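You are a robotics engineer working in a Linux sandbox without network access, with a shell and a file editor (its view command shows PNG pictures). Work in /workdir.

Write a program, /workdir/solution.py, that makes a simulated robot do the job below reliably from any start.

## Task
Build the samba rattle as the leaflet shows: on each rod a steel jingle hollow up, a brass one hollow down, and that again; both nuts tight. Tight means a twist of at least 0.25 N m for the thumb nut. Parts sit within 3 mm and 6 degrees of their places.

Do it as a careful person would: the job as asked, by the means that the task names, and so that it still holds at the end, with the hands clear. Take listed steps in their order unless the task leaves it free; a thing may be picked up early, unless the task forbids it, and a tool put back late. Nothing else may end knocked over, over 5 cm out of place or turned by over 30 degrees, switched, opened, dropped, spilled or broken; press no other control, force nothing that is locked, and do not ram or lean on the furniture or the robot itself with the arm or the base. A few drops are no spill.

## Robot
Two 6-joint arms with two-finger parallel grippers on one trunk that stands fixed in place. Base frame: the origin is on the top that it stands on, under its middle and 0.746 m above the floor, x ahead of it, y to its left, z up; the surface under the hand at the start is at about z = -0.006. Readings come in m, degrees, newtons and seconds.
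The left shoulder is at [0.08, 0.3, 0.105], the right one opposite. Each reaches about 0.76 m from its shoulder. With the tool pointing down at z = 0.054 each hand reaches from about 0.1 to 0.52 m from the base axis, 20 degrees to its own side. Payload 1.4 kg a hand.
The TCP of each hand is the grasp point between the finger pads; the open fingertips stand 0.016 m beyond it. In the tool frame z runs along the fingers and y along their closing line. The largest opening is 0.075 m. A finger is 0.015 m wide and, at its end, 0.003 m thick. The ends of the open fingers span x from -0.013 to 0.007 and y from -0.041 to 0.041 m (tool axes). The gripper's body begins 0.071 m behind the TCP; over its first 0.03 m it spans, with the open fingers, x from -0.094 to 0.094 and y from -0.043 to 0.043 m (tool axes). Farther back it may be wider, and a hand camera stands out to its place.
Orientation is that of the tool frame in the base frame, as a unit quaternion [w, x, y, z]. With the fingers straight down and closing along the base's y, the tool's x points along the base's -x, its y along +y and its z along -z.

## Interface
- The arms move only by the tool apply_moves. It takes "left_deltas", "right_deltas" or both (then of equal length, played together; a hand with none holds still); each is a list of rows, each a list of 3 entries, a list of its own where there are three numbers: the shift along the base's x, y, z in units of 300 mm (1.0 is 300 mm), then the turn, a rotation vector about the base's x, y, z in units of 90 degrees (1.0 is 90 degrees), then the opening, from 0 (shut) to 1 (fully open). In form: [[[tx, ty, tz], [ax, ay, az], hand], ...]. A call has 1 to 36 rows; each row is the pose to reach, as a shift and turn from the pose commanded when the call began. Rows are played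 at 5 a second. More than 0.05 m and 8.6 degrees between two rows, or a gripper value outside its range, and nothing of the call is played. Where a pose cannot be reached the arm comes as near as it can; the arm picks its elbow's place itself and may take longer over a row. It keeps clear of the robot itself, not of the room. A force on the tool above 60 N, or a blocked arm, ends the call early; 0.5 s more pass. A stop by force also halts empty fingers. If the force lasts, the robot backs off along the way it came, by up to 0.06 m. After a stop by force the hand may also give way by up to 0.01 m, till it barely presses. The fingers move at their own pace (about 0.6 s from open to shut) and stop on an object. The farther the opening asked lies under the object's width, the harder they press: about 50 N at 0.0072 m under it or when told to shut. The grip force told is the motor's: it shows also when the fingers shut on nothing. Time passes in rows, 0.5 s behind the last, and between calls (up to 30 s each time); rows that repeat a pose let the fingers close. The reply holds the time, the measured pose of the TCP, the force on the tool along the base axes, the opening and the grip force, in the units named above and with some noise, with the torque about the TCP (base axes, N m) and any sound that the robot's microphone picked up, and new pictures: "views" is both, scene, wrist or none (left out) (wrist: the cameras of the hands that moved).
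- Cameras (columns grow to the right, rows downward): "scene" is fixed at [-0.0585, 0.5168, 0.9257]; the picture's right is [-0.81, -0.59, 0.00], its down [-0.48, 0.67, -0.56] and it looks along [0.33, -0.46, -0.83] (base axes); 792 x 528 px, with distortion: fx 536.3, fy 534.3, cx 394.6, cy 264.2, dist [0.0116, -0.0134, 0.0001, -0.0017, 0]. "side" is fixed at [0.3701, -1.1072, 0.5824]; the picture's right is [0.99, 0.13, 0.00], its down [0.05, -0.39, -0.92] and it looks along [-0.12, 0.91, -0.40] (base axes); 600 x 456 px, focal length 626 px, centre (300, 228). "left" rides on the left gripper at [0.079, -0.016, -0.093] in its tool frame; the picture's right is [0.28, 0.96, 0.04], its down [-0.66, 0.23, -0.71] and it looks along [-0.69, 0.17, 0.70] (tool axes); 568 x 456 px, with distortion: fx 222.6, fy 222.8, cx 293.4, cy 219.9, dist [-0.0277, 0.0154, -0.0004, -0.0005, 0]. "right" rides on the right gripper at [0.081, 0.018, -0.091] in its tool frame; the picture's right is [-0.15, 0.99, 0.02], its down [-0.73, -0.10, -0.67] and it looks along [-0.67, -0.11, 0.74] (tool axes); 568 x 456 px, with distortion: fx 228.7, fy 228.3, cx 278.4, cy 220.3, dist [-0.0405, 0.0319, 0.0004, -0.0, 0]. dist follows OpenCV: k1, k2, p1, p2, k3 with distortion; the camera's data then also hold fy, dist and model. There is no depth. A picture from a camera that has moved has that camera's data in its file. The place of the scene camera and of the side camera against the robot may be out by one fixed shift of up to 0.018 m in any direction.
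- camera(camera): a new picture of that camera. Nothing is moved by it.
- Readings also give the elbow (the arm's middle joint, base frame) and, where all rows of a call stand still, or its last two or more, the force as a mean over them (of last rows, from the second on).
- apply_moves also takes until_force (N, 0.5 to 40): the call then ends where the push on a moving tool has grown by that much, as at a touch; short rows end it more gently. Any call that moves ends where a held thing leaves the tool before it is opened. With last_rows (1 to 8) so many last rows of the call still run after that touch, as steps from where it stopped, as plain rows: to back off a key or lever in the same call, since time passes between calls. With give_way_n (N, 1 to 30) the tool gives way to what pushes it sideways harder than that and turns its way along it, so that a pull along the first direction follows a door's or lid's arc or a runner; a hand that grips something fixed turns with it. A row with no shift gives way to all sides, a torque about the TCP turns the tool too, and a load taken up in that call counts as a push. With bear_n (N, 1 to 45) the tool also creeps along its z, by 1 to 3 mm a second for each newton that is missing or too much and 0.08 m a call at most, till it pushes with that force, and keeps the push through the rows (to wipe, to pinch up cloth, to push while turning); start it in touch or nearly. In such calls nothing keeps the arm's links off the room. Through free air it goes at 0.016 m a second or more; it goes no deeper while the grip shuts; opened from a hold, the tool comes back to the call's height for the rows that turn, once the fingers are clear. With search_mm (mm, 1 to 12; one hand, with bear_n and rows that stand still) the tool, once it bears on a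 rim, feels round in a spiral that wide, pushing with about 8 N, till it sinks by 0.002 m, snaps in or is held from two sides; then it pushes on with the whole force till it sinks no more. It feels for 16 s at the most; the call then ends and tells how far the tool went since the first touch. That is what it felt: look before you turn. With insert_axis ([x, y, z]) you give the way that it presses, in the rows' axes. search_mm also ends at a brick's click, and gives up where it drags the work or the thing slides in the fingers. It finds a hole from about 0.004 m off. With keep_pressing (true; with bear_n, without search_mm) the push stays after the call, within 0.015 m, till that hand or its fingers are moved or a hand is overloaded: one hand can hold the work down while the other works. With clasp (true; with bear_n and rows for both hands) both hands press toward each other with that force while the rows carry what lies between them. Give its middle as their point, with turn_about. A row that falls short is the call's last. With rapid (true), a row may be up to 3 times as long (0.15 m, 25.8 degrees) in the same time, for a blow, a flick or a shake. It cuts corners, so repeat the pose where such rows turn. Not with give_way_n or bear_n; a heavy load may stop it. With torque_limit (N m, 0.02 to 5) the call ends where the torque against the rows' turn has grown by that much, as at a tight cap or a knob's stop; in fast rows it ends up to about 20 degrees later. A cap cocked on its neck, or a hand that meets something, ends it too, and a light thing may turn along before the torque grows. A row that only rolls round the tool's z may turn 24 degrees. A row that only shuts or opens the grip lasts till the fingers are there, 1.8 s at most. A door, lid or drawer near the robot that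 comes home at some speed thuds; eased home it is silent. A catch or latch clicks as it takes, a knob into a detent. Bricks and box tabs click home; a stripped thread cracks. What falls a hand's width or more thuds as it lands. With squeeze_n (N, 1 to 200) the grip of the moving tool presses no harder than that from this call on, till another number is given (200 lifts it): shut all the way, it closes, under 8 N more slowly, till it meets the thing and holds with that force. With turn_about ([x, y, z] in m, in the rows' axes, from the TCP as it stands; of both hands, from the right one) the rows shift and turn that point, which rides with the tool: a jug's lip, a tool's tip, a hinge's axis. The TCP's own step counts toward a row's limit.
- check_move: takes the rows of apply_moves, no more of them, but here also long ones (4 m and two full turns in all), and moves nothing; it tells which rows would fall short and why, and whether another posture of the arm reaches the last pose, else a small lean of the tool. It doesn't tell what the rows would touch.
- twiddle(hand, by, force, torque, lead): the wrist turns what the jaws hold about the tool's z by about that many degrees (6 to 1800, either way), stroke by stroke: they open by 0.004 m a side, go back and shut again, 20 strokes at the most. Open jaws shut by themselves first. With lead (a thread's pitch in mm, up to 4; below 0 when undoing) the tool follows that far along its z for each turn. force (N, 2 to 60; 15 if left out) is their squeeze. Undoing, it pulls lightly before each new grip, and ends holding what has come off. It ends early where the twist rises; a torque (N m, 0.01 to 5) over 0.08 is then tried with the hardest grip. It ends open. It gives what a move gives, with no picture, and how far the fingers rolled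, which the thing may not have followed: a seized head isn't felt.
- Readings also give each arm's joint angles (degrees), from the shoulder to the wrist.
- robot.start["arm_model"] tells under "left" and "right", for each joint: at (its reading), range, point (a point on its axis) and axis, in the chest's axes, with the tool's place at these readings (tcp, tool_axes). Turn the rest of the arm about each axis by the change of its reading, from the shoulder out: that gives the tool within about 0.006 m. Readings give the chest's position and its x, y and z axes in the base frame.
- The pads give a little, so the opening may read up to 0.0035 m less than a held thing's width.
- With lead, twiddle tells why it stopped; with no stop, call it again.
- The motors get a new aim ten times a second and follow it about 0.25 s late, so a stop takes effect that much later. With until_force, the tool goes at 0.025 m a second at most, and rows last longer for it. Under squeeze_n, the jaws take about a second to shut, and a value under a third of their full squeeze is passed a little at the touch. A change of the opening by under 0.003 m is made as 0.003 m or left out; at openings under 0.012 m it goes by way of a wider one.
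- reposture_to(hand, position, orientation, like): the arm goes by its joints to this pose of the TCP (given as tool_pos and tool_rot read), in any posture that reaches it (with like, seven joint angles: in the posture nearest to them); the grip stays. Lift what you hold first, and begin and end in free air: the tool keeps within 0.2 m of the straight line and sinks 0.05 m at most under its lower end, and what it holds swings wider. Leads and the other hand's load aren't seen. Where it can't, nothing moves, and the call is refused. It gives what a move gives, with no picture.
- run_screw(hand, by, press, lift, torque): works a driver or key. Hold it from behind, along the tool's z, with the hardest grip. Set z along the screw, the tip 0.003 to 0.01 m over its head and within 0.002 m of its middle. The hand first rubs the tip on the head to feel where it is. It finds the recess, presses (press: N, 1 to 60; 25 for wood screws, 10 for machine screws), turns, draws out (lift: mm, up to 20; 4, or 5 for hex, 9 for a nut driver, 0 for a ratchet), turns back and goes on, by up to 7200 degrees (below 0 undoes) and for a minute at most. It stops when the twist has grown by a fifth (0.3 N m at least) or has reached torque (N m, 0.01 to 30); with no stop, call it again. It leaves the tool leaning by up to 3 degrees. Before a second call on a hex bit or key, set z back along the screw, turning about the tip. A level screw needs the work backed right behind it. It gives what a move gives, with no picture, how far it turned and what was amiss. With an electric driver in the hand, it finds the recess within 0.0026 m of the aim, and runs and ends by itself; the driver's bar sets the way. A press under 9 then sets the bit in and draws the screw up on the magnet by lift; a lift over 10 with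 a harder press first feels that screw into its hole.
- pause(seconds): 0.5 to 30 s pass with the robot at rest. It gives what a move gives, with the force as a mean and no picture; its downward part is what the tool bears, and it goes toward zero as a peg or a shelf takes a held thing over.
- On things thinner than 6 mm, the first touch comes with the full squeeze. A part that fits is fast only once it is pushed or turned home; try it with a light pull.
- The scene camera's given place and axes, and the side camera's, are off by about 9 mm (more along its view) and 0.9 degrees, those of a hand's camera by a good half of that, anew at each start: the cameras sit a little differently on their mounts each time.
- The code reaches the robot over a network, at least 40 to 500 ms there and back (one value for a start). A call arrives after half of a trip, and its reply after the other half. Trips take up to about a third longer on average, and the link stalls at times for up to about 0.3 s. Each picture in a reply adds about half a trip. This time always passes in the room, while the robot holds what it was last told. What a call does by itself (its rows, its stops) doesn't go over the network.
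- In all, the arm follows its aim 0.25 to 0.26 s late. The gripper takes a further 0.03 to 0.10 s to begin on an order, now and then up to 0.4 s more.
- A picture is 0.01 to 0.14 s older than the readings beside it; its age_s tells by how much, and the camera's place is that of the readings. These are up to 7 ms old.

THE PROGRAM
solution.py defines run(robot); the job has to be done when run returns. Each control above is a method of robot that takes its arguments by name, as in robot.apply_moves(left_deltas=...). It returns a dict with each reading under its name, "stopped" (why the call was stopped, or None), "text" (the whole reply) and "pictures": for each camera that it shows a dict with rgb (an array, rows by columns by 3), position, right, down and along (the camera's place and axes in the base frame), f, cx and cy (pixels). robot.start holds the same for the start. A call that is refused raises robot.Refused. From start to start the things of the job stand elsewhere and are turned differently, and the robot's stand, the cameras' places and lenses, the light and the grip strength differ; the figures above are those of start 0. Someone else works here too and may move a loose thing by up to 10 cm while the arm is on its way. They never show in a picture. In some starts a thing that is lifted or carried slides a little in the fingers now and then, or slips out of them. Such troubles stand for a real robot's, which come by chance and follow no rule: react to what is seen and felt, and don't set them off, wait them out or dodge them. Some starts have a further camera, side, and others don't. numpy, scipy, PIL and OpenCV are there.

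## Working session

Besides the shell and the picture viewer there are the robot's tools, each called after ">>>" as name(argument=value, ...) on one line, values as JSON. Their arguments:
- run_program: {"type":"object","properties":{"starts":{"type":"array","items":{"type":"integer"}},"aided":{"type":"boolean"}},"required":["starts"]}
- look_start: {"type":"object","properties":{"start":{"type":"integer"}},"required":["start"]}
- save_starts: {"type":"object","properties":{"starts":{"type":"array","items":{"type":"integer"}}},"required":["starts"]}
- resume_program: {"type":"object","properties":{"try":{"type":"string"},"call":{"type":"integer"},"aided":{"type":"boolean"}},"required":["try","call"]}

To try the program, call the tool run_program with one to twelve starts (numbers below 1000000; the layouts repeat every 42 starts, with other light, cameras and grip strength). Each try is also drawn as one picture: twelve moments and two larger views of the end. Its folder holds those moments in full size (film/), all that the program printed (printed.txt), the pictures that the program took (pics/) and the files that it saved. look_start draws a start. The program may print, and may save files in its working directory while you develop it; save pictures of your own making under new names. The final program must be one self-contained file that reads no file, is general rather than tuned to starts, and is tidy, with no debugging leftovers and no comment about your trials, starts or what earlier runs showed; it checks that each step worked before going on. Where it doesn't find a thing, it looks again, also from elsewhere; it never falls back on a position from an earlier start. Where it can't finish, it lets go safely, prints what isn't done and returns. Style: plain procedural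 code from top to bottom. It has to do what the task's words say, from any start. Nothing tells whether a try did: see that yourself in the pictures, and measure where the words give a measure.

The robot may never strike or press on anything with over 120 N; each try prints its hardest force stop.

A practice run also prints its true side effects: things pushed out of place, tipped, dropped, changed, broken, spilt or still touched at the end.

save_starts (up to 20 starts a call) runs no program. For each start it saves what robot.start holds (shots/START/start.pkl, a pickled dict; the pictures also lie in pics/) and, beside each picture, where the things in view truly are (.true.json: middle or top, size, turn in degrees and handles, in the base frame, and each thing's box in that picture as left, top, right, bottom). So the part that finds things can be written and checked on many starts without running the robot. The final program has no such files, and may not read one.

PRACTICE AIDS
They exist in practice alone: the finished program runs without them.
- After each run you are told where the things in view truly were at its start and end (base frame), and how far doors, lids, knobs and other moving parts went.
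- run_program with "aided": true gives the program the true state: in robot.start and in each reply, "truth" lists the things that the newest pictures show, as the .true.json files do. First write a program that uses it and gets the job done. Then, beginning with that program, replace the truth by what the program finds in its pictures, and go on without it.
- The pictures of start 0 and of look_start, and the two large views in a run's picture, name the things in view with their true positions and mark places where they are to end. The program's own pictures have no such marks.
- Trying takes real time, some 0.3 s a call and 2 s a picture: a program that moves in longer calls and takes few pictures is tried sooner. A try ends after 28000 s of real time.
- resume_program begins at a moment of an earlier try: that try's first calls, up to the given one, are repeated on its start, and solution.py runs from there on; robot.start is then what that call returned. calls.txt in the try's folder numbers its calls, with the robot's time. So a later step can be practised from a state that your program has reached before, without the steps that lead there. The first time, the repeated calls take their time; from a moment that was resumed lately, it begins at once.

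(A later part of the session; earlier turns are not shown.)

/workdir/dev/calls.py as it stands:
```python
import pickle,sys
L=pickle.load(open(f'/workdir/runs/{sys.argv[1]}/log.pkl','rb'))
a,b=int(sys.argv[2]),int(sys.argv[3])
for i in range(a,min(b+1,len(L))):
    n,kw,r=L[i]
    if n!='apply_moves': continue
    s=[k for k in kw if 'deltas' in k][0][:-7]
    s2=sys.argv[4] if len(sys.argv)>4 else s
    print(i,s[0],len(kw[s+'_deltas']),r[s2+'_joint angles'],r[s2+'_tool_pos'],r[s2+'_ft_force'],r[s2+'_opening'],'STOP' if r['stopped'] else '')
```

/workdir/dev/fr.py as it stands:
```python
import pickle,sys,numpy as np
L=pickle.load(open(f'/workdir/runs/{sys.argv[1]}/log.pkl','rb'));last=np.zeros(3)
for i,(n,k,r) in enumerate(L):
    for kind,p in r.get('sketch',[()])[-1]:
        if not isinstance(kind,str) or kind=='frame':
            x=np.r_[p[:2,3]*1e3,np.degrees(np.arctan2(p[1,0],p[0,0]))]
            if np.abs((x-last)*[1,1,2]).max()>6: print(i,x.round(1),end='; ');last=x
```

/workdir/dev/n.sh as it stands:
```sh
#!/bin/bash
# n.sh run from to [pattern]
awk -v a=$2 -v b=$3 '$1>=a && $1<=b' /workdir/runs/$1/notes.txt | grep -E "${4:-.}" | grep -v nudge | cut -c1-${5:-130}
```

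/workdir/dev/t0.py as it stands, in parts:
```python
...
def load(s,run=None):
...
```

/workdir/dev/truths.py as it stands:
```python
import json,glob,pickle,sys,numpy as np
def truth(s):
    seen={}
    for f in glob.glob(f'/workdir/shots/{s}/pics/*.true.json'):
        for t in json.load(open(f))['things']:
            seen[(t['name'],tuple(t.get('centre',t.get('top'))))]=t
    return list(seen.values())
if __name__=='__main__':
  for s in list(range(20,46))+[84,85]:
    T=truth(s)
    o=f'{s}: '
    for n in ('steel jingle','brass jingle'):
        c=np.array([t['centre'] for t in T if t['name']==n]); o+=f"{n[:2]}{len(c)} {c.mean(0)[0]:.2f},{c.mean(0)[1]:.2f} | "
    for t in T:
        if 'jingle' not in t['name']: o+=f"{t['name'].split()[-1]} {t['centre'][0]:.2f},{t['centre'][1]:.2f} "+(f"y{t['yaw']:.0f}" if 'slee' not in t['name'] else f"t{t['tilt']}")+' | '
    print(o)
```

```bash
cd /workdir; dev/n.sh 016_start0 1030 1062 . 120; python3 dev/calls.py 016_start0 1046 1059; echo; dev/n.sh 016_start14 1150 1176 . 120;  echo; dev/n.sh 016_start4 915 940 . 120
```

```text
1033 checkpoint
1036 frame [-6.14 -0.29 -0.36 -0.13 -0.44  0.11] 0.59
1040 hold [-0.3  -2.4  -0.56 -0.74  0.32 -0.37] [-1.0, -1.7, 8.7]
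1040 STROKE 106.0 left True 0 180
1043 frame [-0.88 -0.82 -0.74  0.03  0.07 -0.05] 0.64
1043 on pin [ 0.75  0.86 -1.34  0.65 -0.18 -6.7 ] 0.78
1046 frame [-0.19  0.99 -0.48  0.23  0.14 -0.02] 0.65
1046 on pin [ 0.53 -0.88  0.49  1.91 -0.26 -6.52] 0.88
1049 wind 3 True 1.2 0.16 [-2.3, 0.0, 2.3] [-1.3, -0.9, 8.9] 24.5
1050 wind 6 True 1.1 0.21 [-3.0, 1.6, 1.7] [-1.2, -1.0, 8.8] 24.1
1051 wind 9 True 0.5 0.03 [-1.1, 0.4, 4.5] [-1.1, -0.6, 9.7] 23.8
1052 !! apply_moves stopped in row 9 (left hand): the held thing left the tool; the commanded pose is now the measured o
1053 wind 58 False 122.0 0.04 [-0.3, 0.2, -0.2] [0.6, -1.8, 10.5] 17.0
1054 wind 61 True 0.5 0.05 [-1.1, 0.4, -0.1] [0.0, -0.2, 11.0] 17.0
1055 wind 180 True -0.4 0.09 [2.8, -3.3, 1.1] [0.0, -0.4, 10.9] 17.0
1059 TROUBLE the frame is not where it was
1047 l 3 [9.0, -0.4, 0.0, 112.9, 64.5, 89.4, 81.9] [0.3234, 0.2123, 0.0909] [-0.5, -0.4, -0.2] 0.0401 
1048 l 4 [9.0, -0.4, 0.0, 112.9, 64.5, 89.5, 81.9] [0.3235, 0.2125, 0.0908] [-0.5, 1.1, 0.6] 0.0248 
1049 l 3 [9.1, 0.1, 0.0, 112.5, 64.5, 89.7, 79.9] [0.3236, 0.213, 0.0901] [-2.3, 0.0, 2.3] 0.0245 
1050 l 3 [9.2, 0.9, 0.0, 111.7, 64.8, 89.8, 77.0] [0.3239, 0.2133, 0.0898] [-3.0, 1.6, 1.7] 0.0241 
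1051 l 3 [9.5, 1.2, 0.0, 111.4, 64.5, 90.3, 73.7] [0.3241, 0.2135, 0.0897] [-1.1, 0.4, 4.5] 0.0238 
1052 l 14 [14.2, 7.7, 0.0, 105.3, 64.0, 90.9, 28.8] [0.3252, 0.2139, 0.0838] [0.4, 0.4, 0.5] 0.017 STOP
1053 r 7 [40.6, 30.4, 0.0, 88.3, 62.5, 88.3, 27.2] [0.3119, -0.0509, 0.0291] [0.6, -1.8, 10.5] 0.0133 
1054 l 3 [14.4, 8.0, 0.0, 104.9, 65.0, 90.5, 26.5] [0.322, 0.2143, 0.0849] [-1.1, 0.4, -0.1] 0.017 
1055 l 19 [28.6, -0.1, 0.0, 113.0, 61.9, 87.6, -79.1] [0.3253, 0.1966, 0.0874] [2.8, -3.3, 1.1] 0.017 
1056 l 4 [28.9, -0.1, 0.0, 113.0, 61.1, 87.4, -79.0] [0.3272, 0.1934, 0.0874] [1.7, -0.9, 1.2] 0.0398 
1057 l 14 [18.7, 8.2, 0.0, 103.2, 66.1, 90.1, 1.1] [0.3195, 0.2115, 0.0906] [-1.1, 0.8, -1.7] 0.0398 
1058 l 14 [9.1, -0.6, 0.0, 112.7, 64.7, 89.8, 81.9] [0.3237, 0.2131, 0.0926] [2.9, -0.4, 1.4] 0.0398 

1153 frame [-5.97  2.28 -0.63 -0.01 -0.05 -1.  ] 0.66
1157 hold [-0.67 -1.85  2.45 -0.62  0.27 -0.11] [-1.0, -2.3, 8.5]
1157 STROKE 106.0 left True 0 180
1160 frame [ 3.14  0.71  0.21 -0.13  0.15 -0.45] 0.65
1160 on pin [-0.46  1.03 -0.6   0.29 -0.14 -3.82] 0.88
1163 frame [-0.13  0.24  0.23  0.12  0.14 -0.02] 0.59
1163 on pin [-0.7   1.1  -1.34  1.73  1.13 -1.03] 0.86
1166 wind 3 True -0.1 0.0 [-1.6, 0.5, 3.6] [-1.0, -1.9, 7.2] 23.4
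1167 !! apply_moves stopped in row 9 (left hand): the held thing left the tool; the commanded pose is now the measured o
1168 wind 50 False 130.4 0.05 [0.2, 0.1, 0.3] [-0.2, -0.3, 11.6] 16.8
1169 wind 53 True 0.5 0.11 [-2.2, 2.3, 0.8] [-1.2, 0.2, 13.1] 14.4
1171 wind 180 True 0.2 0.11 [2.3, -0.8, 4.5] [0.5, 0.5, 9.5] 17.1
1175 TROUBLE the frame is not where it was

916 wind 3 True 0.8 0.09 [-0.7, 0.3, 10.4] [-0.1, -1.4, 2.1] 23.2
918 wind 180 True 2.1 0.2 [-0.2, 1.5, 9.4] [-0.5, 0.1, 1.3] 23.2
922 frame [-1.96  0.56  0.21 -0.28 -0.18 -1.18] 0.52
922 on pin [-0.   -0.73 -0.35  1.21 -0.63 -0.35] 0.69
925 wind 3 True 0.8 0.1 [-0.2, 1.3, 10.8] [-2.0, -3.7, 0.0] 23.6
927 !! apply_moves stopped in row 10 (right hand): the torque grew by the amount asked; the commanded pose is now the me
928 wind 139 False 41.3 0.21 [-0.7, 0.0, 10.8] [-2.2, -1.4, -0.4] 23.4
929 wind 142 True 3.2 0.47 [0.5, 0.5, 11.6] [-4.6, -2.4, -0.4] 23.4
936 checkpoint
939 TROUBLE the frame is not where it was
```

```bash
cd /workdir; python3 dev/fr.py 016_start0 | tail -n 12; for s in 0 14 25 4 6 7 8; do echo == $s; awk '/STROKE/{n++} n==3' runs/016_start$s/notes.txt | grep -E 'wind|STROKE|TROUBLE' | cut -c1-90 | head -n 9; done; python3 dev/sk.py 016_start0 3 1 1036 1043 1046 1059
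```

```text
55 [330.2 110.5  89.1]; 788 [324.  110.1  90. ]; 878 [330.6 108.3  89.4]; 1015 [324.5 111.1  88.3]; 1036 [318.4 110.8  88.4]; 1122 [296.7 108.4  96.8]; == 0
1040 STROKE 106.0 left True 0 180
1049 wind 3 True 1.2 0.16 [-2.3, 0.0, 2.3] [-1.3, -0.9, 8.9] 24.5
1050 wind 6 True 1.1 0.21 [-3.0, 1.6, 1.7] [-1.2, -1.0, 8.8] 24.1
1051 wind 9 True 0.5 0.03 [-1.1, 0.4, 4.5] [-1.1, -0.6, 9.7] 23.8
1053 wind 58 False 122.0 0.04 [-0.3, 0.2, -0.2] [0.6, -1.8, 10.5] 17.0
1054 wind 61 True 0.5 0.05 [-1.1, 0.4, -0.1] [0.0, -0.2, 11.0] 17.0
1055 wind 180 True -0.4 0.09 [2.8, -3.3, 1.1] [0.0, -0.4, 10.9] 17.0
1059 TROUBLE the frame is not where it was
== 14
1157 STROKE 106.0 left True 0 180
1166 wind 3 True -0.1 0.0 [-1.6, 0.5, 3.6] [-1.0, -1.9, 7.2] 23.4
1168 wind 50 False 130.4 0.05 [0.2, 0.1, 0.3] [-0.2, -0.3, 11.6] 16.8
1169 wind 53 True 0.5 0.11 [-2.2, 2.3, 0.8] [-1.2, 0.2, 13.1] 14.4
1171 wind 180 True 0.2 0.11 [2.3, -0.8, 4.5] [0.5, 0.5, 9.5] 17.1
1175 TROUBLE the frame is not where it was
== 25
942 STROKE 106.0 left True 0 180
950 wind 3 True 0.6 0.05 [-1.4, -0.4, 4.5] [-0.9, -1.4, 6.6] 24.5
952 wind 180 True 0.8 0.05 [1.5, 0.9, 5.5] [-1.2, -1.0, 7.2] 24.5
959 wind 3 True 0.1 0.0 [-3.2, -1.0, 2.7] [-1.7, -2.1, 6.1] 24.3
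961 wind 180 True 0.2 0.05 [2.4, -0.2, 3.1] [-1.6, -1.0, 5.5] 24.3
967 wind 3 True 0.5 0.04 [-2.5, -1.9, 2.7] [-0.7, -1.3, 6.1] 24.1
969 wind 180 True 1.0 0.02 [0.7, -0.8, 2.5] [-1.5, -2.1, 8.2] 24.1
975 wind 3 True 0.9 0.08 [-2.3, 1.4, 4.0] [-1.0, -1.3, 6.9] 24.1
977 wind 180 True 0.7 0.05 [2.8, 0.1, 2.7] [0.0, -1.7, 6.4] 24.1
== 4
1009 STROKE 106.0 left True 0 180
1017 wind 3 True 2.3 0.37 [-0.9, 0.4, 3.8] [-0.7, 0.0, 6.3] 24.7
1018 wind 6 True 4.1 0.56 [-0.3, 0.0, 4.3] [-1.0, 0.6, 7.1] 24.7
== 6
1131 STROKE -106.0 right True 0 180
1142 wind 3 True 2.5 0.48 [-0.7, -0.7, 7.9] [-0.4, -2.3, 4.8] 24.3
1143 wind 6 True 2.7 0.51 [-1.1, -0.1, 9.4] [-1.4, -3.5, 4.5] 24.3
== 7
954 STROKE -106.0 right True 18 150
963 wind 3 True 2.0 0.34 [0.7, -0.7, 9.4] [0.0, 0.0, 3.6] 24.6
964 wind 6 True 3.0 0.45 [0.2, -0.5, 9.1] [1.1, 1.1, 5.3] 24.6
== 8
1047 STROKE -106.0 right True 0 180
1061 wind 3 True 2.2 0.27 [0.7, -1.2, 9.4] [-1.6, -1.7, 1.0] 24.8
1062 wind 6 True 2.2 0.27 [0.3, 0.0, 10.3] [-0.5, -1.6, 0.7] 24.8
1063 wind 9 True 2.3 0.17 [0.5, -0.9, 8.9] [-2.0, -1.5, 1.5] 24.6
1064 wind 12 True 1.5 0.12 [0.9, -0.6, 9.3] [-1.4, -1.3, 1.6] 24.4
1066 wind 24 False 155.8 -0.07 [1.5, 0.0, 9.6] [1.5, 3.1, 1.8] 22.9
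1067 wind 27 True 2.6 0.24 [1.3, -0.3, 9.2] [2.2, 1.7, 4.8] 22.9
1068 wind 30 True 4.0 0.45 [0.4, -1.1, 10.3] [-1.9, -1.4, 1.0] 23.0
1069 wind 33 True 4.9 0.53 [0.3, -1.4, 11.3] [-1.0, -1.1, 1.1] 23.1
```

View /tmp/a.png

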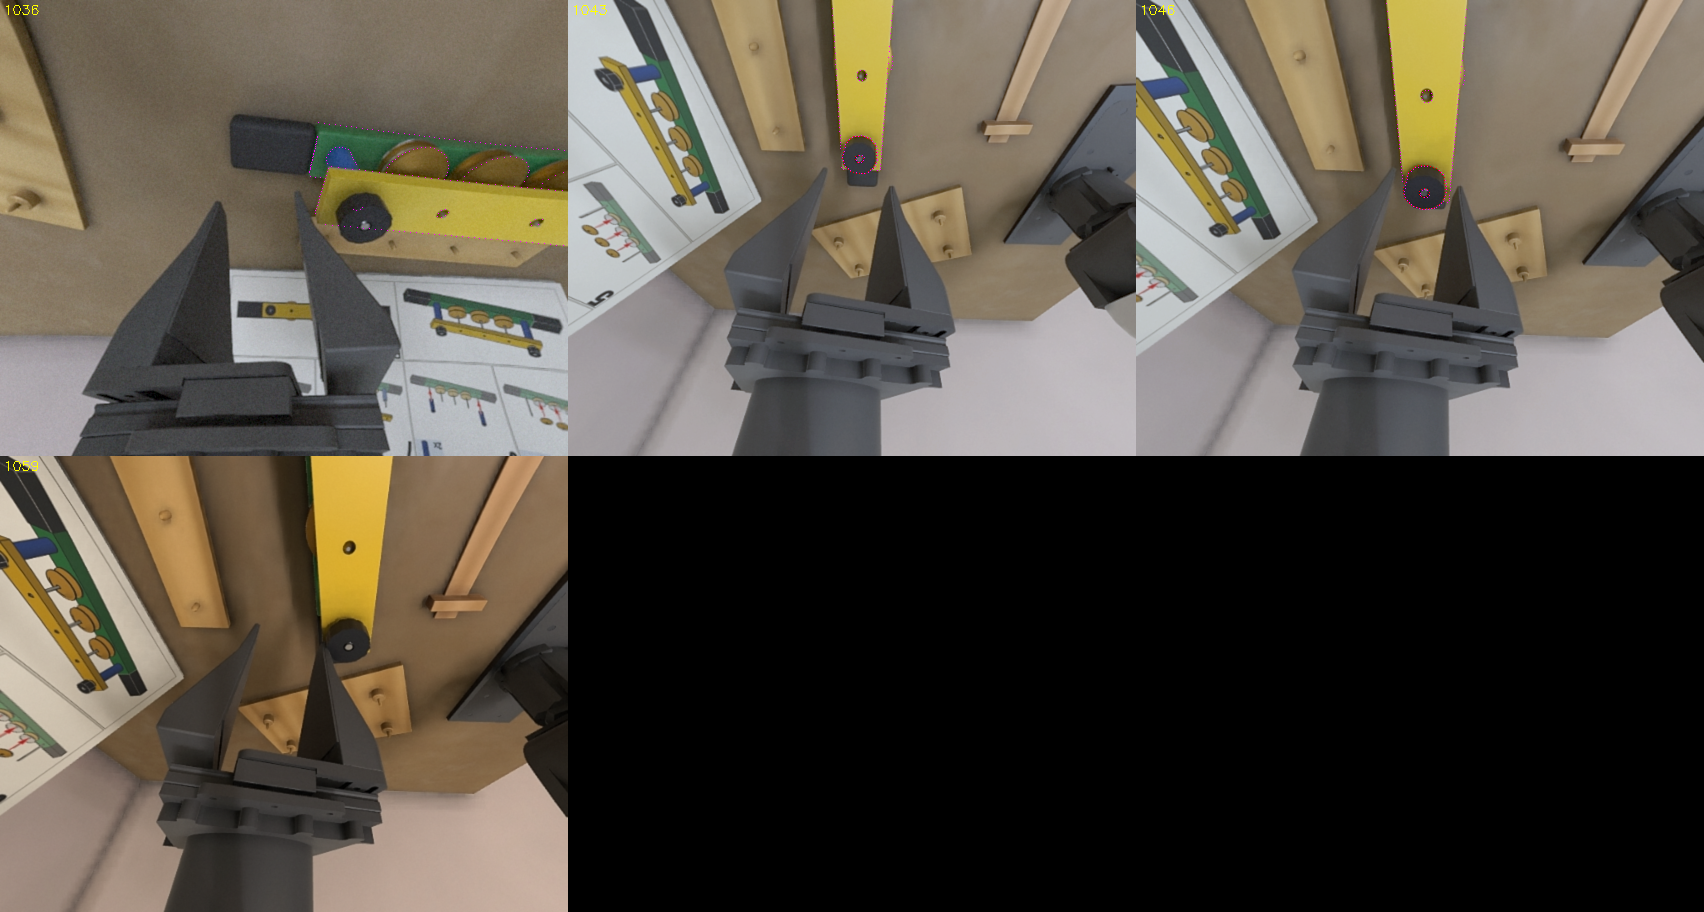

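```bash
cd /workdir; python3 dev/fr.py 016_start4; echo; python3 dev/calls.py 016_start4 925 938 | cut -c1-140; grep -E 'wind|STROKE' runs/016_start25/notes.txt | awk '$1>795 && $1<840' | cut -c1-80; for s in 0 4 6 7 8 14 25; do echo $s $(grep -c 'torque grew' runs/016_start$s/notes.txt) $(grep -c STROKE runs/016_start$s/notes.txt); done;  python3 dev/sk.py 016_start4 3 1 913 922 939
```

```text
55 [322.7  98.9  78.3]; 249 [316.   98.5  78.1]; 721 [309.4  99.4  80.8]; 824 [310.1 102.1  77.4]; 881 [303.2 104.   74.9]; 910 [295.4 105.6  71.8]; 999 [280.3 107.3  67.7]; 
925 r 3 [62.7, 23.4, 0.0, 84.6, 72.5, 88.6, -79.2] [0.2624, 0.0073, 0.0873] [-2.0, -3.7, 0.0] 0.0236 
926 r 14 [57.9, 31.4, 0.0, 72.8, 76.5, 87.6, -3.0] [0.2492, 0.0099, 0.0891] [-1.1, 4.0, 2.3] 0.0236 
927 r 14 [53.0, 26.2, 0.0, 80.8, 73.7, 87.2, 47.4] [0.2423, 0.0084, 0.0895] [-2.5, -2.8, 0.9] 0.0234 STOP
928 l 7 [10.4, 16.1, 0.0, 107.9, 53.2, 88.7, -6.3] [0.3535, 0.2472, 0.029] [-0.7, 0.0, 10.8] 0.0131 
929 r 3 [52.5, 26.9, 0.0, 79.5, 74.4, 87.9, 46.8] [0.2473, 0.0071, 0.0901] [-4.6, -2.4, -0.4] 0.0234 
930 r 4 [52.6, 27.0, 0.0, 79.2, 74.5, 88.2, 48.3] [0.2483, 0.0089, 0.0907] [-0.7, -1.3, -1.0] 0.0405 
931 r 5 [53.0, 27.1, 0.0, 73.0, 80.1, 88.6, 49.9] [0.2479, 0.0124, 0.1167] [-1.9, -1.7, -0.9] 0.0405 
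932 r 4 [52.8, 24.2, 0.0, 70.3, 81.6, 88.6, 50.0] [0.2508, 0.0139, 0.1459] [-0.7, 0.1, -2.1] 0.0405 
933 r 19 [-39.3, -0.8, 0.0, 92.1, 84.8, 90.4, 1.0] [0.2418, -0.449, 0.1809] [1.5, -1.1, 2.2] 0.0405 
934 l 8 [10.4, 14.8, 0.0, 104.3, 58.0, 89.0, -5.7] [0.3541, 0.247, 0.0513] [-0.1, 0.1, -1.6] 0.0131 
935 l 4 [10.2, 12.9, 0.0, 85.2, 79.2, 89.0, -5.8] [0.3529, 0.249, 0.1452] [0.4, -0.1, -0.7] 0.0131 
936 l 14 [-70.0, 0.0, 0.0, 91.9, 85.1, 90.3, 0.1] [0.1399, 0.5217, 0.1786] [1.1, 2.3, 0.8] 0.0131 
937 r 16 [54.4, 2.9, 0.0, 96.1, 65.2, 97.6, 26.3] [0.2439, -0.0476, 0.1466] [0.7, -0.3, 0.5] 0.0405 
938 r 7 [55.2, 4.3, 0.0, 109.9, 50.3, 97.1, 26.8] [0.2401, -0.0421, 0.0795] [1.4, 0.1, 0.5] 0.0405 
798 wind 3 True 0.3 0.1 [0.4, 0.9, 11.4] [1.5, 1.8, 5.6] 23.9
800 wind 117 False 3.5 -0.01 [0.7, 0.2, 9.6] [2.4, 3.8, 1.0] 23.8
801 wind 120 True 1.6 0.22 [1.0, 0.4, 8.1] [-1.0, -1.4, 3.7] 23.8
802 wind 120 True 1.2 0.24 [0.6, 0.1, 12.3] [-1.1, -0.1, 2.4] 23.8
815 wind 3 True 1.2 0.2 [0.0, -0.6, 9.1] [3.4, 2.2, 5.5] 25.0
816 wind 6 True 1.6 0.28 [-0.2, -0.5, 9.4] [2.8, 2.3, 6.3] 25.0
817 wind 9 True 1.9 0.3 [0.4, 0.4, 9.1] [1.5, 2.1, 5.8] 25.0
818 wind 12 True 1.8 0.3 [0.4, -0.2, 9.6] [1.3, 2.5, 6.5] 25.0
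819 wind 15 True 2.0 0.3 [0.3, -0.1, 10.2] [1.9, 0.9, 6.1] 25.0
820 wind 18 True 2.3 0.35 [-0.2, -1.3, 10.3] [2.5, 1.7, 6.4] 25.0
821 wind 21 True 2.1 0.34 [0.8, 0.9, 11.4] [1.5, 0.7, 5.8] 25.0
822 wind 24 True 2.6 0.43 [0.7, 0.8, 12.6] [0.6, 0.8, 4.0] 25.0
823 wind 27 True 2.5 0.36 [1.1, 0.1, 13.1] [0.6, 0.9, 5.4] 25.0
824 wind 30 True 2.3 0.33 [0.7, 0.4, 12.5] [0.5, 1.0, 5.5] 25.0
825 wind 33 True 2.2 0.37 [1.7, -0.2, 12.9] [0.3, 1.2, 5.8] 25.0
826 wind 36 True 2.2 0.34 [0.0, 0.5, 14.0] [2.0, 1.1, 5.3] 25.0
827 wind 39 True 2.2 0.35 [0.2, 0.6, 10.5] [1.2, 2.0, 6.3] 25.0
828 wind 42 True 2.5 0.34 [0.7, 0.4, 13.2] [1.3, -0.6, 5.0] 25.0
829 wind 45 True 2.4 0.37 [-0.7, 0.6, 9.4] [1.0, 1.9, 5.7] 25.0
830 wind 48 True 2.2 0.3 [0.0, 0.8, 13.2] [0.7, 0.4, 4.0] 25.0
831 wind 51 True 2.5 0.32 [-0.6, 0.4, 9.5] [-0.7, 0.6, 6.1] 25.0
832 wind 54 True 2.3 0.3 [-0.1, 0.9, 8.9] [-0.1, 1.0, 6.6] 25.0
833 wind 57 True 2.4 0.34 [0.1, 1.6, 9.8] [1.7, 1.5, 4.5] 25.0
834 wind 60 True 2.5 0.33 [0.2, 0.3, 9.0] [1.0, 1.8, 5.6] 25.0
835 wind 63 True 2.4 0.35 [1.0, 0.5, 8.9] [2.4, 2.3, 5.9] 25.0
836 wind 66 True 2.6 0.34 [0.1, 0.5, 10.5] [-1.0, -2.2, 4.8] 25.0
837 wind 69 True 2.5 0.34 [0.3, -0.2, 10.3] [-1.7, -3.2, 1.6] 25.0
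838 wind 72 True 2.6 0.34 [-0.2, 1.1, 10.6] [-2.4, -5.3, 1.3] 25.0
0 3 4
4 2 3
6 7 3
7 1 3
8 7 3
14 2 4
25 3 4
```

View /tmp/a.png

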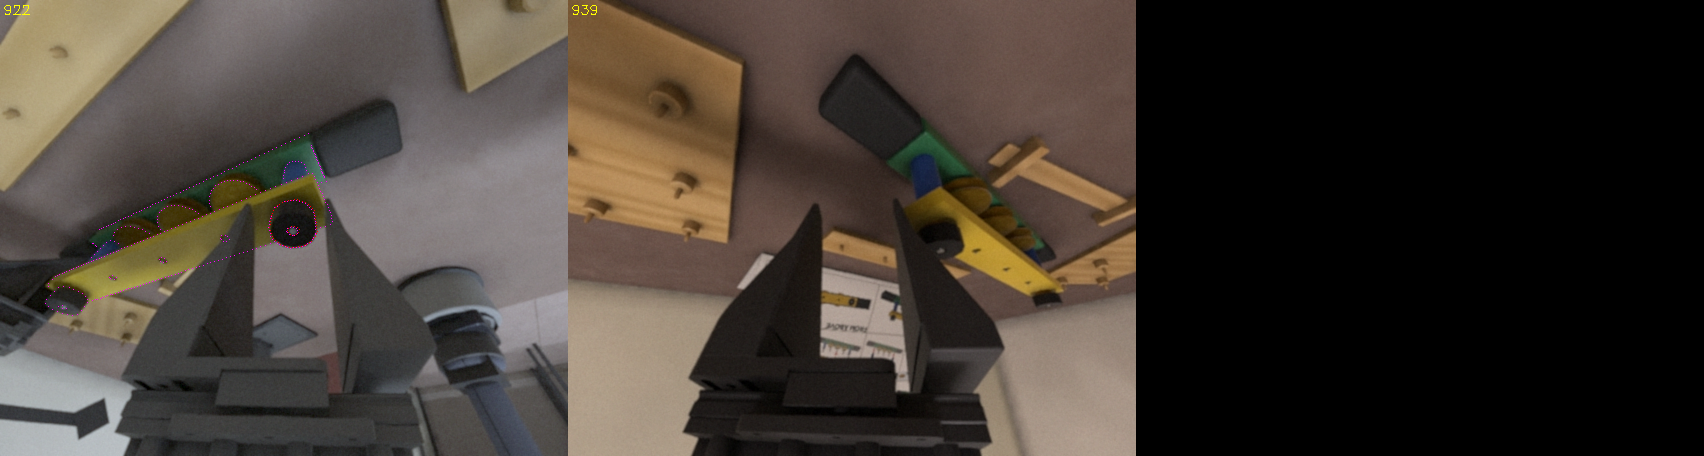

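```bash
cd /workdir; python3 dev/fr.py 016_start25; echo; grep -E 'wind|STROKE|on pin' runs/016_start25/notes.txt | awk '$1>838 && $1<942' | cut -c1-80;  grep -E 'on pin' runs/016_start25/notes.txt | awk '$1>650 && $1<839' | tr -d '[]' | awk '{printf "%s:%s ",$1,$6}'; echo; for s in 0 4 6 7 8 14 25; do echo == $s; grep -E 'wind|STROKE' runs/016_start$s/notes.txt | awk '/STROKE/{printf "\n%s %s %s %s: ",$3,$4,$6,$7} /wind/{printf "%s%s:%d ",$3,($4=="True"?"":"!"),$6*100}' | sed 's/ 3:/ |/g' | cut -c1-420; echo; done
```

```text
55 [316.8 244.6  96.5]; 219 [310.4 247.1  96.5]; 344 [302.3 239.8  95.1]; 713 [307.7 239.3  98.1]; 765 [315.1 241.4 100.6]; 
910 STROKE -106.0 right True 24 90
913 on pin [ 0.22  0.17 -0.19 -0.2  -0.16  7.88] 0.92
916 on pin [ 0.49  0.09 -0.19 -0.29  0.38  8.54] 0.82
926 wind 3 True 1.8 0.27 [1.4, 0.4, 8.6] [3.1, 3.0, 5.0] 24.7
927 wind 6 True 3.4 0.51 [0.2, 1.1, 12.7] [2.6, 2.2, 4.8] 24.7
654:5.87 663:5.78 673:3.8 687:3.94 698:3.42 706:3.35 713:3.34 722:3.31 730:3.25 744:2.73 751:2.66 758:2.44 765:1.54 779:0.06 788:-0.44 805:0.06 
== 0

106.0 left 0 180: |8 180:5 |2 180:8 |-2 180:3 |13 180:10 |1 180:6 |9 180:3 |13 180:14 |4 180:7 |5 180:7 |1 180:-1 |3 180:-5 |6 180:3 |17 106!:13 109:37 112:57 
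-106.0 right 6 180: |6 180:6 |5 180:7 |2 180:3 |12 180:8 |9 180:8 |5 180:6 |5 180:5 |8 180:8 |8 180:7 |5 180:1 |5 180:10 |11 180:19 |8 27!:-3 30:25 33:40 36:39 39:43 42:51 
106.0 left 0 180: |16 6:21 9:3 58!:4 61:5 180:9 
106.0 left 0 180: |10 5!:1 8:32 11:53 

== 4

106.0 left 0 180: |3 180:5 |2 180:2 |8 180:5 |8 180:8 |6 180:9 |3 180:3 |10 180:7 |4 180:10 |6 180:5 |6 180:7 |6 180:5 |6 180:10 |12 95!:21 98:51 
-106.0 right 0 180: |7 180:3 |8 180:7 |6 180:7 |8 180:5 |4 180:4 |2 180:8 |6 180:6 |4 180:3 |2 180:4 |7 180:8 |7 180:4 |9 180:20 |10 139!:21 142:47 
106.0 left 0 180: |37 6:56 

== 6

-106.0 right 0 180: |-4 180:-1 |6 180:9 |0 180:4 |2 180:8 |8 180:5 |6 180:0 |9 180:12 |3 180:7 |2 180:7 |3 180:2 |2 180:2 |6 180:8 |2 95!:18 98:37 101:65 
106.0 left 0 180: |4 180:-4 |-1 4!:-11 7:1 180:3 |11 180:15 |12 180:12 |9 11!:1 14:11 180:9 |4 20!:-4 23:5 180:5 |10 180:10 |7 80!:-2 83:7 91!:-8 94:3 180:12 |5 180:11 |8 180:5 |1 180:10 |4 180:13 |14 161!:-4 164:23 167:44 170:45 173:42 176:45 179:43 180:44 |46 
-106.0 right 0 180: |48 6:51 

== 7

-106.0 right 18 150: |5 150:7 |5 150:2 |3 150:2 |9 150:6 |-4 150:0 |4 150:3 |0 150:-1 |5 150:4 |5 150:-2 |6 150:1 |3 150:-1 |3 150:8 |2 150:4 |1 150:7 |1 88!:5 91:37 94:50 
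106.0 left 0 180: |11 180:10 |3 180:3 |1 180:9 |5 180:1 |6 180:6 |5 180:9 |6 180:10 |10 180:3 |12 180:8 |7 180:5 |5 180:6 |6 180:18 |19 6:26 9:28 12:30 15:34 18:35 21:40 24:44 27:45 30:61 
-106.0 right 18 150: |34 6:45 

== 8

-106.0 right 6 180: |2 180:0 |5 180:3 |1 62!:-5 65:3 180:3 |12 180:10 |8 180:6 |6 180:14 |11 180:6 |6 78!:5 81:11 180:11 |5 180:6 |7 180:7 |9 79!:2 82:8 180:11 |2 178!:1 180:22 |15 15!:-8 18:28 21:39 24:41 27:47 
106.0 left 0 180: |4 180:3 |6 180:7 |9 180:11 |4 180:3 |8 180:9 |5 180:6 |9 180:5 |5 180:4 |9 180:8 |8 180:10 |9 180:10 |9 180:11 |14 174!:12 177:42 180:73 
-106.0 right 0 180: |27 6:27 9:17 12:12 24!:-7 27:24 30:45 33:53 

== 14

106.0 left 0 180: |6 180:6 |11 180:8 |9 180:9 |7 180:1 |9 180:13 |1 180:-1 |5 180:6 |4 180:6 |5 180:3 |2 180:2 |6 180:5 |8 180:20 |14 101!:13 104:36 107:63 
-106.0 right 24 120: |1 120:0 |11 120:10 |8 120:5 |6 120:3 |0 120:5 |4 120:5 |10 120:5 |1 120:1 |10 120:5 |-3 120:2 |10 120:10 |6 120:6 |5 120:5 |5 120:6 |-2 120:2 |1 120:-4 |4 120:6 |3 120:14 |13 33!:-2 36:27 39:49 
106.0 left 0 180: |0 50!:5 53:11 180:11 
106.0 left 0 180: |25 6:46 

== 25

-106.0 right 30 120: |0 120:4 |10 120:9 |13 120:15 |6 120:5 |4 120:5 |6 120:8 |-1 120:2 |13 120:9 |5 120:7 |10 120:11 |12 120:12 |-1 120:2 |5 120:9 |3 120:7 |1 120:3 |8 120:5 |6 120:8 |10 117!:-1 120:22 120:24 |20 6:28 9:30 12:30 15:30 18:35 21:34 24:43 27:36 30:33 33:37 36:34 39:35 42:34 45:37 48:30 51:32 54:30 57:34 60:33 63:35 66:34 69:34 72:34 
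-106.0 right 24 90: |27 6:51 
106.0 left 0 180: |5 180:5 |0 180:5 |4 180:2 |8 180:5 |2 180:5 |13 180:12 |9 180:5 |-1 180:1 |6 180:3 |6 180:10 |10 180:11 |9 180:17 |11 21!:-2 24:19 27:31 30:33 33:41 36:39 39:42 42:48 
-106.0 right 30 120: |43 4!:28 7:76 10:91 13:88 
```

```bash
cd /workdir; python3 - <<'E'
import pickle
L=pickle.load(open('runs/016_start25/log.pkl','rb'))
for i in [797,798,802,803,813,814,815,820,826,832,838,839,925,926,927]+list(range(1088,1097)):
    n,kw,r=L[i]
    if n=='apply_moves': print(i,[k for k in kw],r['right_joint angles'],r['right_tool_pos'],r['right_torque'],r['right_opening'],r['right_grip_force'])
print(L[826][2]['text'][-400:])
E
python3 dev/sk.py 016_start25 3 1 788 805 916
```

```text
797 ['right_deltas'] [52.3, 56.7, 0.0, 27.5, 82.3, 63.9, -62.5] [0.3444, 0.1305, 0.0959] [-0.01, -0.01, -0.01] 0.0239 56.3
798 ['right_deltas', 'torque_limit'] [52.6, 54.7, 0.0, 31.4, 79.1, 64.7, -58.8] [0.3433, 0.132, 0.0955] [0.09, -0.28, 0.09] 0.0239 56.2
802 ['right_deltas', 'torque_limit'] [62.5, 51.3, 0.0, 37.7, 74.6, 117.3, 60.4] [0.3364, 0.1389, 0.0991] [-0.02, -0.26, 0.23] 0.0238 56.1
803 ['right_deltas'] [62.5, 51.2, 0.0, 37.9, 75.1, 117.2, 60.3] [0.3344, 0.1368, 0.0974] [-0.02, 0.03, 0.0] 0.0398 0.1
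813 ['right_deltas'] [52.4, 56.9, 0.0, 27.8, 83.4, 64.5, -62.0] [0.3417, 0.1252, 0.0911] [0.04, 0.02, 0.01] 0.0398 0.1
814 ['right_deltas'] [52.4, 55.4, 0.0, 30.7, 81.8, 64.6, -61.9] [0.3411, 0.1247, 0.0914] [-0.34, 0.23, -0.02] 0.025 51.7
815 ['right_deltas', 'torque_limit'] [52.6, 53.9, 0.0, 33.8, 79.5, 64.8, -59.8] [0.3394, 0.1251, 0.0909] [-0.26, 0.02, 0.18] 0.025 51.7
820 ['right_deltas', 'torque_limit'] [53.3, 45.2, 0.0, 50.1, 65.4, 68.7, -44.3] [0.3369, 0.1253, 0.0914] [0.02, -0.2, 0.33] 0.025 51.6
826 ['right_deltas', 'torque_limit'] [54.7, 40.1, 0.0, 59.2, 55.7, 75.9, -25.1] [0.3349, 0.1262, 0.0921] [0.13, -0.27, 0.32] 0.025 51.4
832 ['right_deltas', 'torque_limit'] [56.4, 37.2, 0.0, 64.4, 50.2, 85.0, -7.2] [0.333, 0.127, 0.0926] [0.03, -0.08, 0.28] 0.025 51.6
838 ['right_deltas', 'torque_limit'] [58.3, 37.3, 0.0, 64.2, 50.2, 94.1, 10.3] [0.3301, 0.1303, 0.0929] [0.11, -0.12, 0.32] 0.025 51.9
839 ['right_deltas', 'torque_limit'] [58.6, 37.4, 0.0, 64.0, 50.4, 95.6, 13.0] [0.3301, 0.1306, 0.0933] [0.02, -0.04, 0.34] 0.025 52.2
925 ['right_deltas'] [55.2, 55.7, 0.0, 29.2, 79.0, 74.4, -41.9] [0.3393, 0.13, 0.0938] [0.04, 0.13, 0.05] 0.0248 48.9
926 ['right_deltas', 'torque_limit'] [55.4, 51.3, 0.0, 37.7, 73.7, 74.5, -40.6] [0.3361, 0.1291, 0.0932] [0.0, 0.13, 0.32] 0.0247 48.8
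927 ['right_deltas', 'torque_limit'] [55.5, 49.7, 0.0, 40.8, 71.7, 74.9, -39.0] [0.3338, 0.1283, 0.0934] [0.11, -0.11, 0.56] 0.0247 48.5
1088 ['right_deltas'] [53.4, 54.2, 0.0, 34.3, 78.7, 64.5, -59.0] [0.3334, 0.1307, 0.0859] [0.04, 0.01, 0.04] 0.0398 0.1
1089 ['right_deltas'] [53.3, 53.1, 0.0, 36.4, 77.1, 64.5, -59.0] [0.3341, 0.1307, 0.0864] [-0.03, -0.01, -0.02] 0.0398 0.0
1090 ['right_deltas'] [52.9, 52.3, 0.0, 37.8, 74.4, 65.8, -57.6] [0.3437, 0.1317, 0.0881] [0.04, -0.04, -0.43] 0.0335 56.3
1091 ['right_deltas', 'torque_limit'] [53.1, 49.6, 0.0, 42.4, 70.7, 67.1, -56.6] [0.3447, 0.1316, 0.0892] [0.07, -0.25, 0.0] 0.0322 56.0
1092 ['right_deltas', 'torque_limit'] [53.4, 48.8, 0.0, 44.1, 69.0, 67.7, -55.2] [0.345, 0.1335, 0.0894] [0.15, -0.14, -0.09] 0.0315 55.7
1093 ['left_deltas'] [53.4, 48.8, 0.0, 44.1, 68.9, 67.7, -55.1] [0.3452, 0.1334, 0.0895] [0.08, -0.11, -0.14] 0.0315 55.7
1094 ['right_deltas', 'torque_limit'] [53.6, 48.2, 0.0, 45.0, 68.7, 67.3, -53.3] [0.3398, 0.1332, 0.0898] [0.01, -0.24, 0.33] 0.0315 56.0
1095 ['right_deltas', 'torque_limit'] [53.8, 46.7, 0.0, 47.7, 67.1, 67.3, -50.7] [0.3353, 0.1314, 0.0898] [0.1, -0.25, 0.48] 0.0315 56.3
1096 ['right_deltas', 'torque_limit'] [53.8, 45.3, 0.0, 50.5, 64.8, 67.4, -47.8] [0.3338, 0.1312, 0.0897] [0.1, -0.26, 0.45] 0.0311 55.7
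1.1, 5.3]
right_torque: [0.13, -0.27, 0.32]
right_opening: 0.025
right_grip_force: 51.4
right_joint angles: [54.7, 40.1, 0.0, 59.2, 55.7, 75.9, -25.1]
right_elbow: [0.1701, -0.1452, 0.307]
right joints allow a turn about the tool's z of: [140.0, -90.0]
chest position: [0.0001, -0.0001, 0.105]
chest axes: [[1.0, 0.0, 0.0002], [0.0, 1.0, 0.0002], [-0.0002, -0.0002, 1.0]]
head pan, tilt: [32.1, 59.9]
```

View /tmp/a.png

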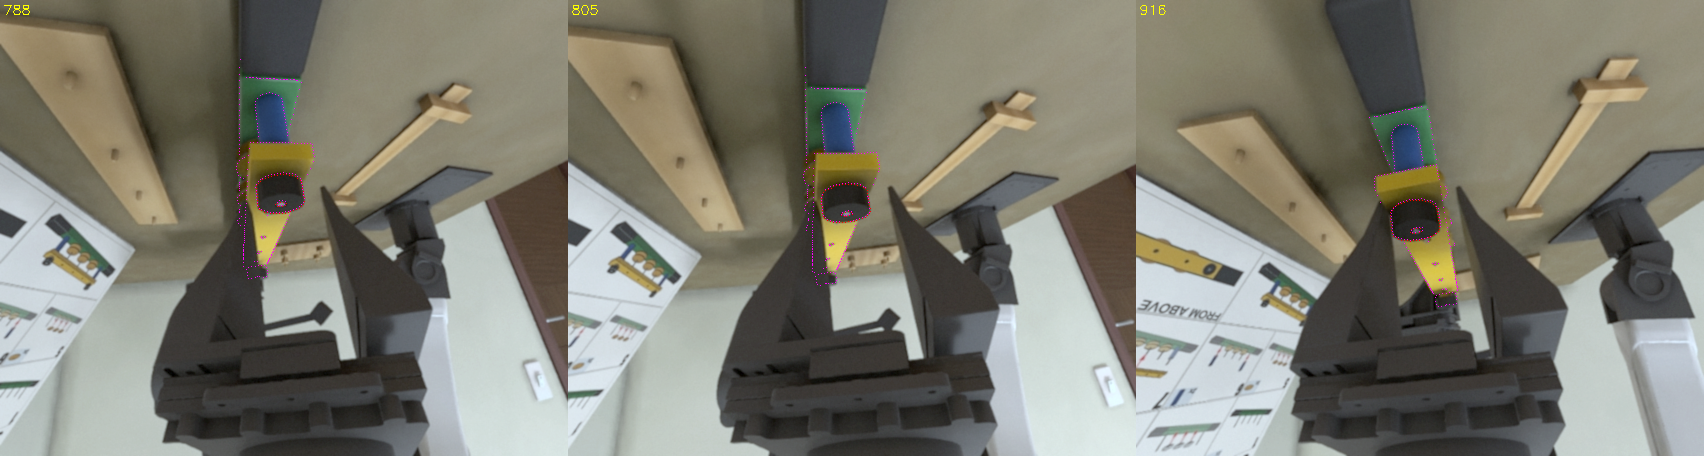

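```bash
cd /workdir; ls runs | tr '\n' ' '; python3 - <<'E'
import pickle,glob,os
for d in sorted(glob.glob('runs/*')):
    if not os.path.exists(d+'/log.pkl'): continue
    L=pickle.load(open(d+'/log.pkl','rb'))
    grips=0;was={'left':0,'right':0};ev=[]
    for i,(n,kw,r) in enumerate(L):
        if n!='apply_moves' or 'refused' in r: continue
        for s in was:
            h=r[s+'_grip_force']>20
            if h and not was[s]: grips+=1;g=i;t0=r['time'];w=r[s+'_opening'];p0=r[s+'_tool_pos']
            was[s]=h
            if r['stopped'] and 'left the tool' in r['stopped'] and s+' hand' in r['stopped']: ev.append((grips,i-g,round(r['time']-t0,1),w,p0,r[s+'_tool_pos'],r['stopped'][8:17]))
    if grips>3: print(d[5:],grips,ev)
E
```

```text
004_start0 005_start0 005_start1 005_start2 006_start1 007_start12 007_start14 007_start21 007_start22 007_start24 007_start26 007_start29 007_start3 007_start33 007_start37 008_start0 008_start1 008_start3 009_start1 010_start0 010_start1 010_start12 010_start3 011_start12 012_start12 013_start12 014_start12 015_start0 015_start1 015_start2 015_start3 015_start4 015_start5 016_start0 016_start10 016_start14 016_start25 016_start30 016_start4 016_start6 016_start7 016_start8 Traceback (most recent call last):
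  File "<stdin>", line 6, in <module>
ValueError: not enough values to unpack (expected 3, got 2)
```

```bash
cd /workdir; dev/n.sh 016_start30 676 683; dev/n.sh 016_start30 740 1074 'find|PLAN|TROUBLE|sunk|grip|!!|part' 110; python3 dev/calls.py 016_start30 1012 1014
```

```text
679 frame [ 0.87 -1.27  0.09 -0.06 -0.28 -0.08] 0.67
679 on pin [ 0.73 -0.79 -1.6  -0.2   0.54 -4.47] 0.91
679 PLAN nut 106 left (0, 0.02, 0.0)
682 part [-1.37 -0.52  0.55 -0.01 -0.   -0.87] 0.35
682 TROUBLE it is not where it was
742 TROUBLE it is not on the frame
742 find nut [341.23 -24.17  10.87] 0 0.39
742 find nut [ 236.89 -550.77    8.27] 0 0.26
742 find nut [ 53.66 -13.67  10.09] 0 0.2
742 find nut [ 278.84 -584.86    8.05] 0 0.28
742 find nut [ 251.28 -561.79    7.99] 0 0.27
742 find nut [ 285.25 -116.76   19.78] 0 0.25
742 find nut [ 265.72 -574.06    8.16] 0 0.22
742 find nut [47.51  4.68 10.25] 0 0.26
742 find nut [-160.97 -249.99   18.37] 0 0.38
742 find nut [ 41.4  -27.16   9.39] 0 0.26
742 find nut [ 260.01 -193.83   17.86] 0 0.2
742 find nut [ 293.6  -593.48    8.35] 0 0.26
800 find nut [343.15 -22.23  10.57] 0 0.42
800 find nut [ 53.66 -12.12   9.69] 0 0.18
800 find nut [ 228.08 -545.09    8.6 ] 0 0.25
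800 find nut [ 287.47 -586.49   10.49] 0 0.19
800 find nut [ 274.23 -577.35    8.1 ] 0 0.21
800 find nut [47.38  5.19  9.61] 0 0.18
800 find nut [ 285.44 -116.6    18.75] 0 0.26
800 find nut [ 45.57 -21.08   9.6 ] 0 0.27
800 find nut [ 254.81 -563.37    7.66] 0 0.23
800 find nut [ 93.58 288.09  11.4 ] 0 0.25
800 find nut [546.26 367.55  10.94] 0 0.25
800 find nut [ 307.51 -600.26   10.42] 0 0.2
800 PLAN nut 106 left (0, 0.07, 0.0)
805 part [ 0.    0.63 -1.   -0.    0.    5.07] 0.53
810 part [-1.81 -1.12  0.81  0.    0.01 -6.1 ] 0.38
816 gripped 23.1 50.8 [-0.31  0.    9.44]
847 sunk [-3.85  0.09 -2.52] [-4.0, 1.2, 5.9]
876 sunk [ 2.06  0.16 -3.21] [-2.6, 0.3, 4.7]
882 sunk [-2.46  0.39 -2.27] [-3.3, 0.6, 4.7]
892 !! apply_moves stopped in row 6 (left hand): the held thing left the tool; the commanded pose is now the m
892 TROUBLE it slipped out of the fingers
892 TROUBLE it has to be found again
952 TROUBLE it is not on the frame
952 find nut [ 52.08 -11.61  10.65] 0 0.28
952 find nut [ 285.29 -585.29    8.47] 0 0.25
952 find nut [ 230.72 -546.68    7.76] 0 0.23
952 find nut [ 285.38 -116.71   19.42] 0 0.25
952 find nut [58.05  6.26  9.6 ] 0 0.22
952 find nut [ 95.63 288.38  10.  ] 0 0.36
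952 find nut [ 260.08 -193.73   18.05] 0 0.2
952 find nut [ 41.24 -27.43   9.38] 0 0.2
952 find nut [ 265.79 -572.02    8.49] 0 0.28
952 find nut [ 299.41 -595.41    8.79] 0 0.17
952 find nut [609.64 416.45   8.92] 0 0.29
952 find nut [ 248.86 -560.22    8.32] 0 0.3
1010 find nut [ 291.27 -589.63    8.88] 0 0.27
1010 find nut [53.79 -9.59  9.81] 0 0.18
1010 find nut [ 221.95 -539.26    8.79] 0 0.24
1010 find nut [ 285.49 -117.43   18.84] 0 0.23
1010 find nut [ 113.76 -151.41   11.77] 0 0.26
1010 find nut [58.45  5.7   9.49] 0 0.17
1010 find nut [ 238.77 -553.67    7.55] 0 0.25
1010 find nut [ 260.46 -193.35   19.02] 0 0.24
1010 find nut [ 265.55 -574.7     8.26] 0 0.28
1010 find nut [-163.59 -250.01   18.7 ] 0 0.44
1010 find nut [ 306.81 -599.67    8.97] 0 0.24
1010 find nut [ 41.7  -27.     8.94] 0 0.24
1010 PLAN nut 106 left (36, 6.2, 0.0)
1014 !! apply_moves None ['row 7 (row 7: the arm would meet the other arm; short by 0.008 m and 1.0 degrees)']
1014 TROUBLE the hand did not get there
1073 TROUBLE it is not on the frame
1073 find nut [ 233.95 -547.57    8.47] 0 0.23
1073 find nut [ 49.54 -12.22  10.17] 0 0.26
1073 find nut [ 300.64 -596.83    9.81] 0 0.27
1073 find nut [ 285.21 -116.71   18.81] 0 0.24
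1073 find nut [ 260.25 -193.54   18.32] 0 0.23
1073 find nut [57.44  8.26  8.26] 0 0.14
1073 find nut [ 268.06 -575.26    8.3 ] 0 0.25
1073 find nut [ 112.75 -150.95   11.4 ] 0 0.27
1073 find nut [ 42.   -25.78  10.01] 0 0.19
1073 find nut [609.09 416.35  11.01] 0 0.24
1073 find nut [545.48 367.43  10.79] 0 0.26
1073 find nut [ 246.95 -558.52    9.21] 0 0.27
1012 l 17 [4.6, 18.9, 0.0, 68.9, 75.7, 83.1, -10.3] [0.4326, 0.2578, 0.1815] [0.7, 0.6, 0.6] 0.0549 
1013 l 17 [59.8, 37.2, 0.0, 46.4, 65.5, 76.1, -21.0] [0.2923, -0.148, 0.1761] [0.1, 0.4, 0.4] 0.0549 
1014 l 16 [81.6, 44.7, 0.0, 37.0, 62.4, 73.3, -25.1] [0.1108, -0.2454, 0.1711] [0.1, 4.1, -1.8] 0.0549 
```

```bash
cd /workdir; cat > dev/slips.py <<'E'
import pickle,glob,os,sys
for d in sorted(glob.glob('runs/'+sys.argv[1]+'*')):
    if not os.path.exists(d+'/log.pkl'): continue
    L=pickle.load(open(d+'/log.pkl','rb'))
    grips=0;was={'left':0,'right':0};ev=[]
    for i,(n,kw,r) in enumerate(L):
        if n!='apply_moves' or 'refused' in r: continue
        for s in was:
            h=r[s+'_grip_force']>20
            if h and not was[s]: grips+=1;g=i;t0=r['time'];w=r[s+'_opening'];p0=r[s+'_tool_pos']
            was[s]=h
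            if r['stopped'] and 'left the tool' in r['stopped'] and s+' hand' in r['stopped']: ev.append((i,grips,i-g,round(r['time']-t0,1),w,p0,r[s+'_tool_pos'],r['stopped'][8:17]))
    if grips>3: print(d[5:],grips,ev)
E
python3 dev/slips.py 01; python3 dev/sk.py 016_start30 4 0.8 682 805 810 821 847 876 882 891; python3 -c "
import sys;sys.path.insert(0,'dev')
from truths import *
for s in list(range(46))+[84,85]:
  for t in truth(s):
    if t.get('tilt',0)>8 or ('nut' in t['name'] and s==30): print(s,{k:v for k,v in t.items() if k!='box'})"
```

```text
010_start0 4 []
010_start1 4 []
010_start12 4 []
013_start12 13 []
015_start0 5 []
015_start1 12 []
015_start2 15 []
015_start3 44 []
015_start4 6 []
015_start5 38 []
016_start0 45 [(1052, 44, 4, 8.0, 0.0248, [0.3235, 0.2125, 0.0908], [0.3252, 0.2139, 0.0838], 'in row 9 ')]
016_start10 9 []
016_start14 52 [(591, 15, 2, 3.4, 0.0315, [0.3018, 0.3074, 0.0214], [0.3002, 0.3069, 0.1478], 'in row 5 '), (1167, 51, 2, 3.8, 0.0237, [0.4033, 0.3104, 0.0885], [0.4095, 0.3139, 0.0843], 'in row 9 ')]
016_start25 51 []
016_start30 17 [(892, 17, 76, 97.0, 0.0231, [0.3447, -0.0302, 0.0155], [0.4061, 0.2395, 0.1018], 'in row 6 ')]
016_start4 44 []
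016_start6 45 []
016_start7 46 []
016_start8 45 []
22 {'name': 'spacer sleeve', 'centre': [0.369, 0.103, 0.004], 'size': [0.018, 0.018, 0.045], 'yaw': -135.0, 'tilt': 90, 'foot_top_z': [-0.008, 0.016]}
```

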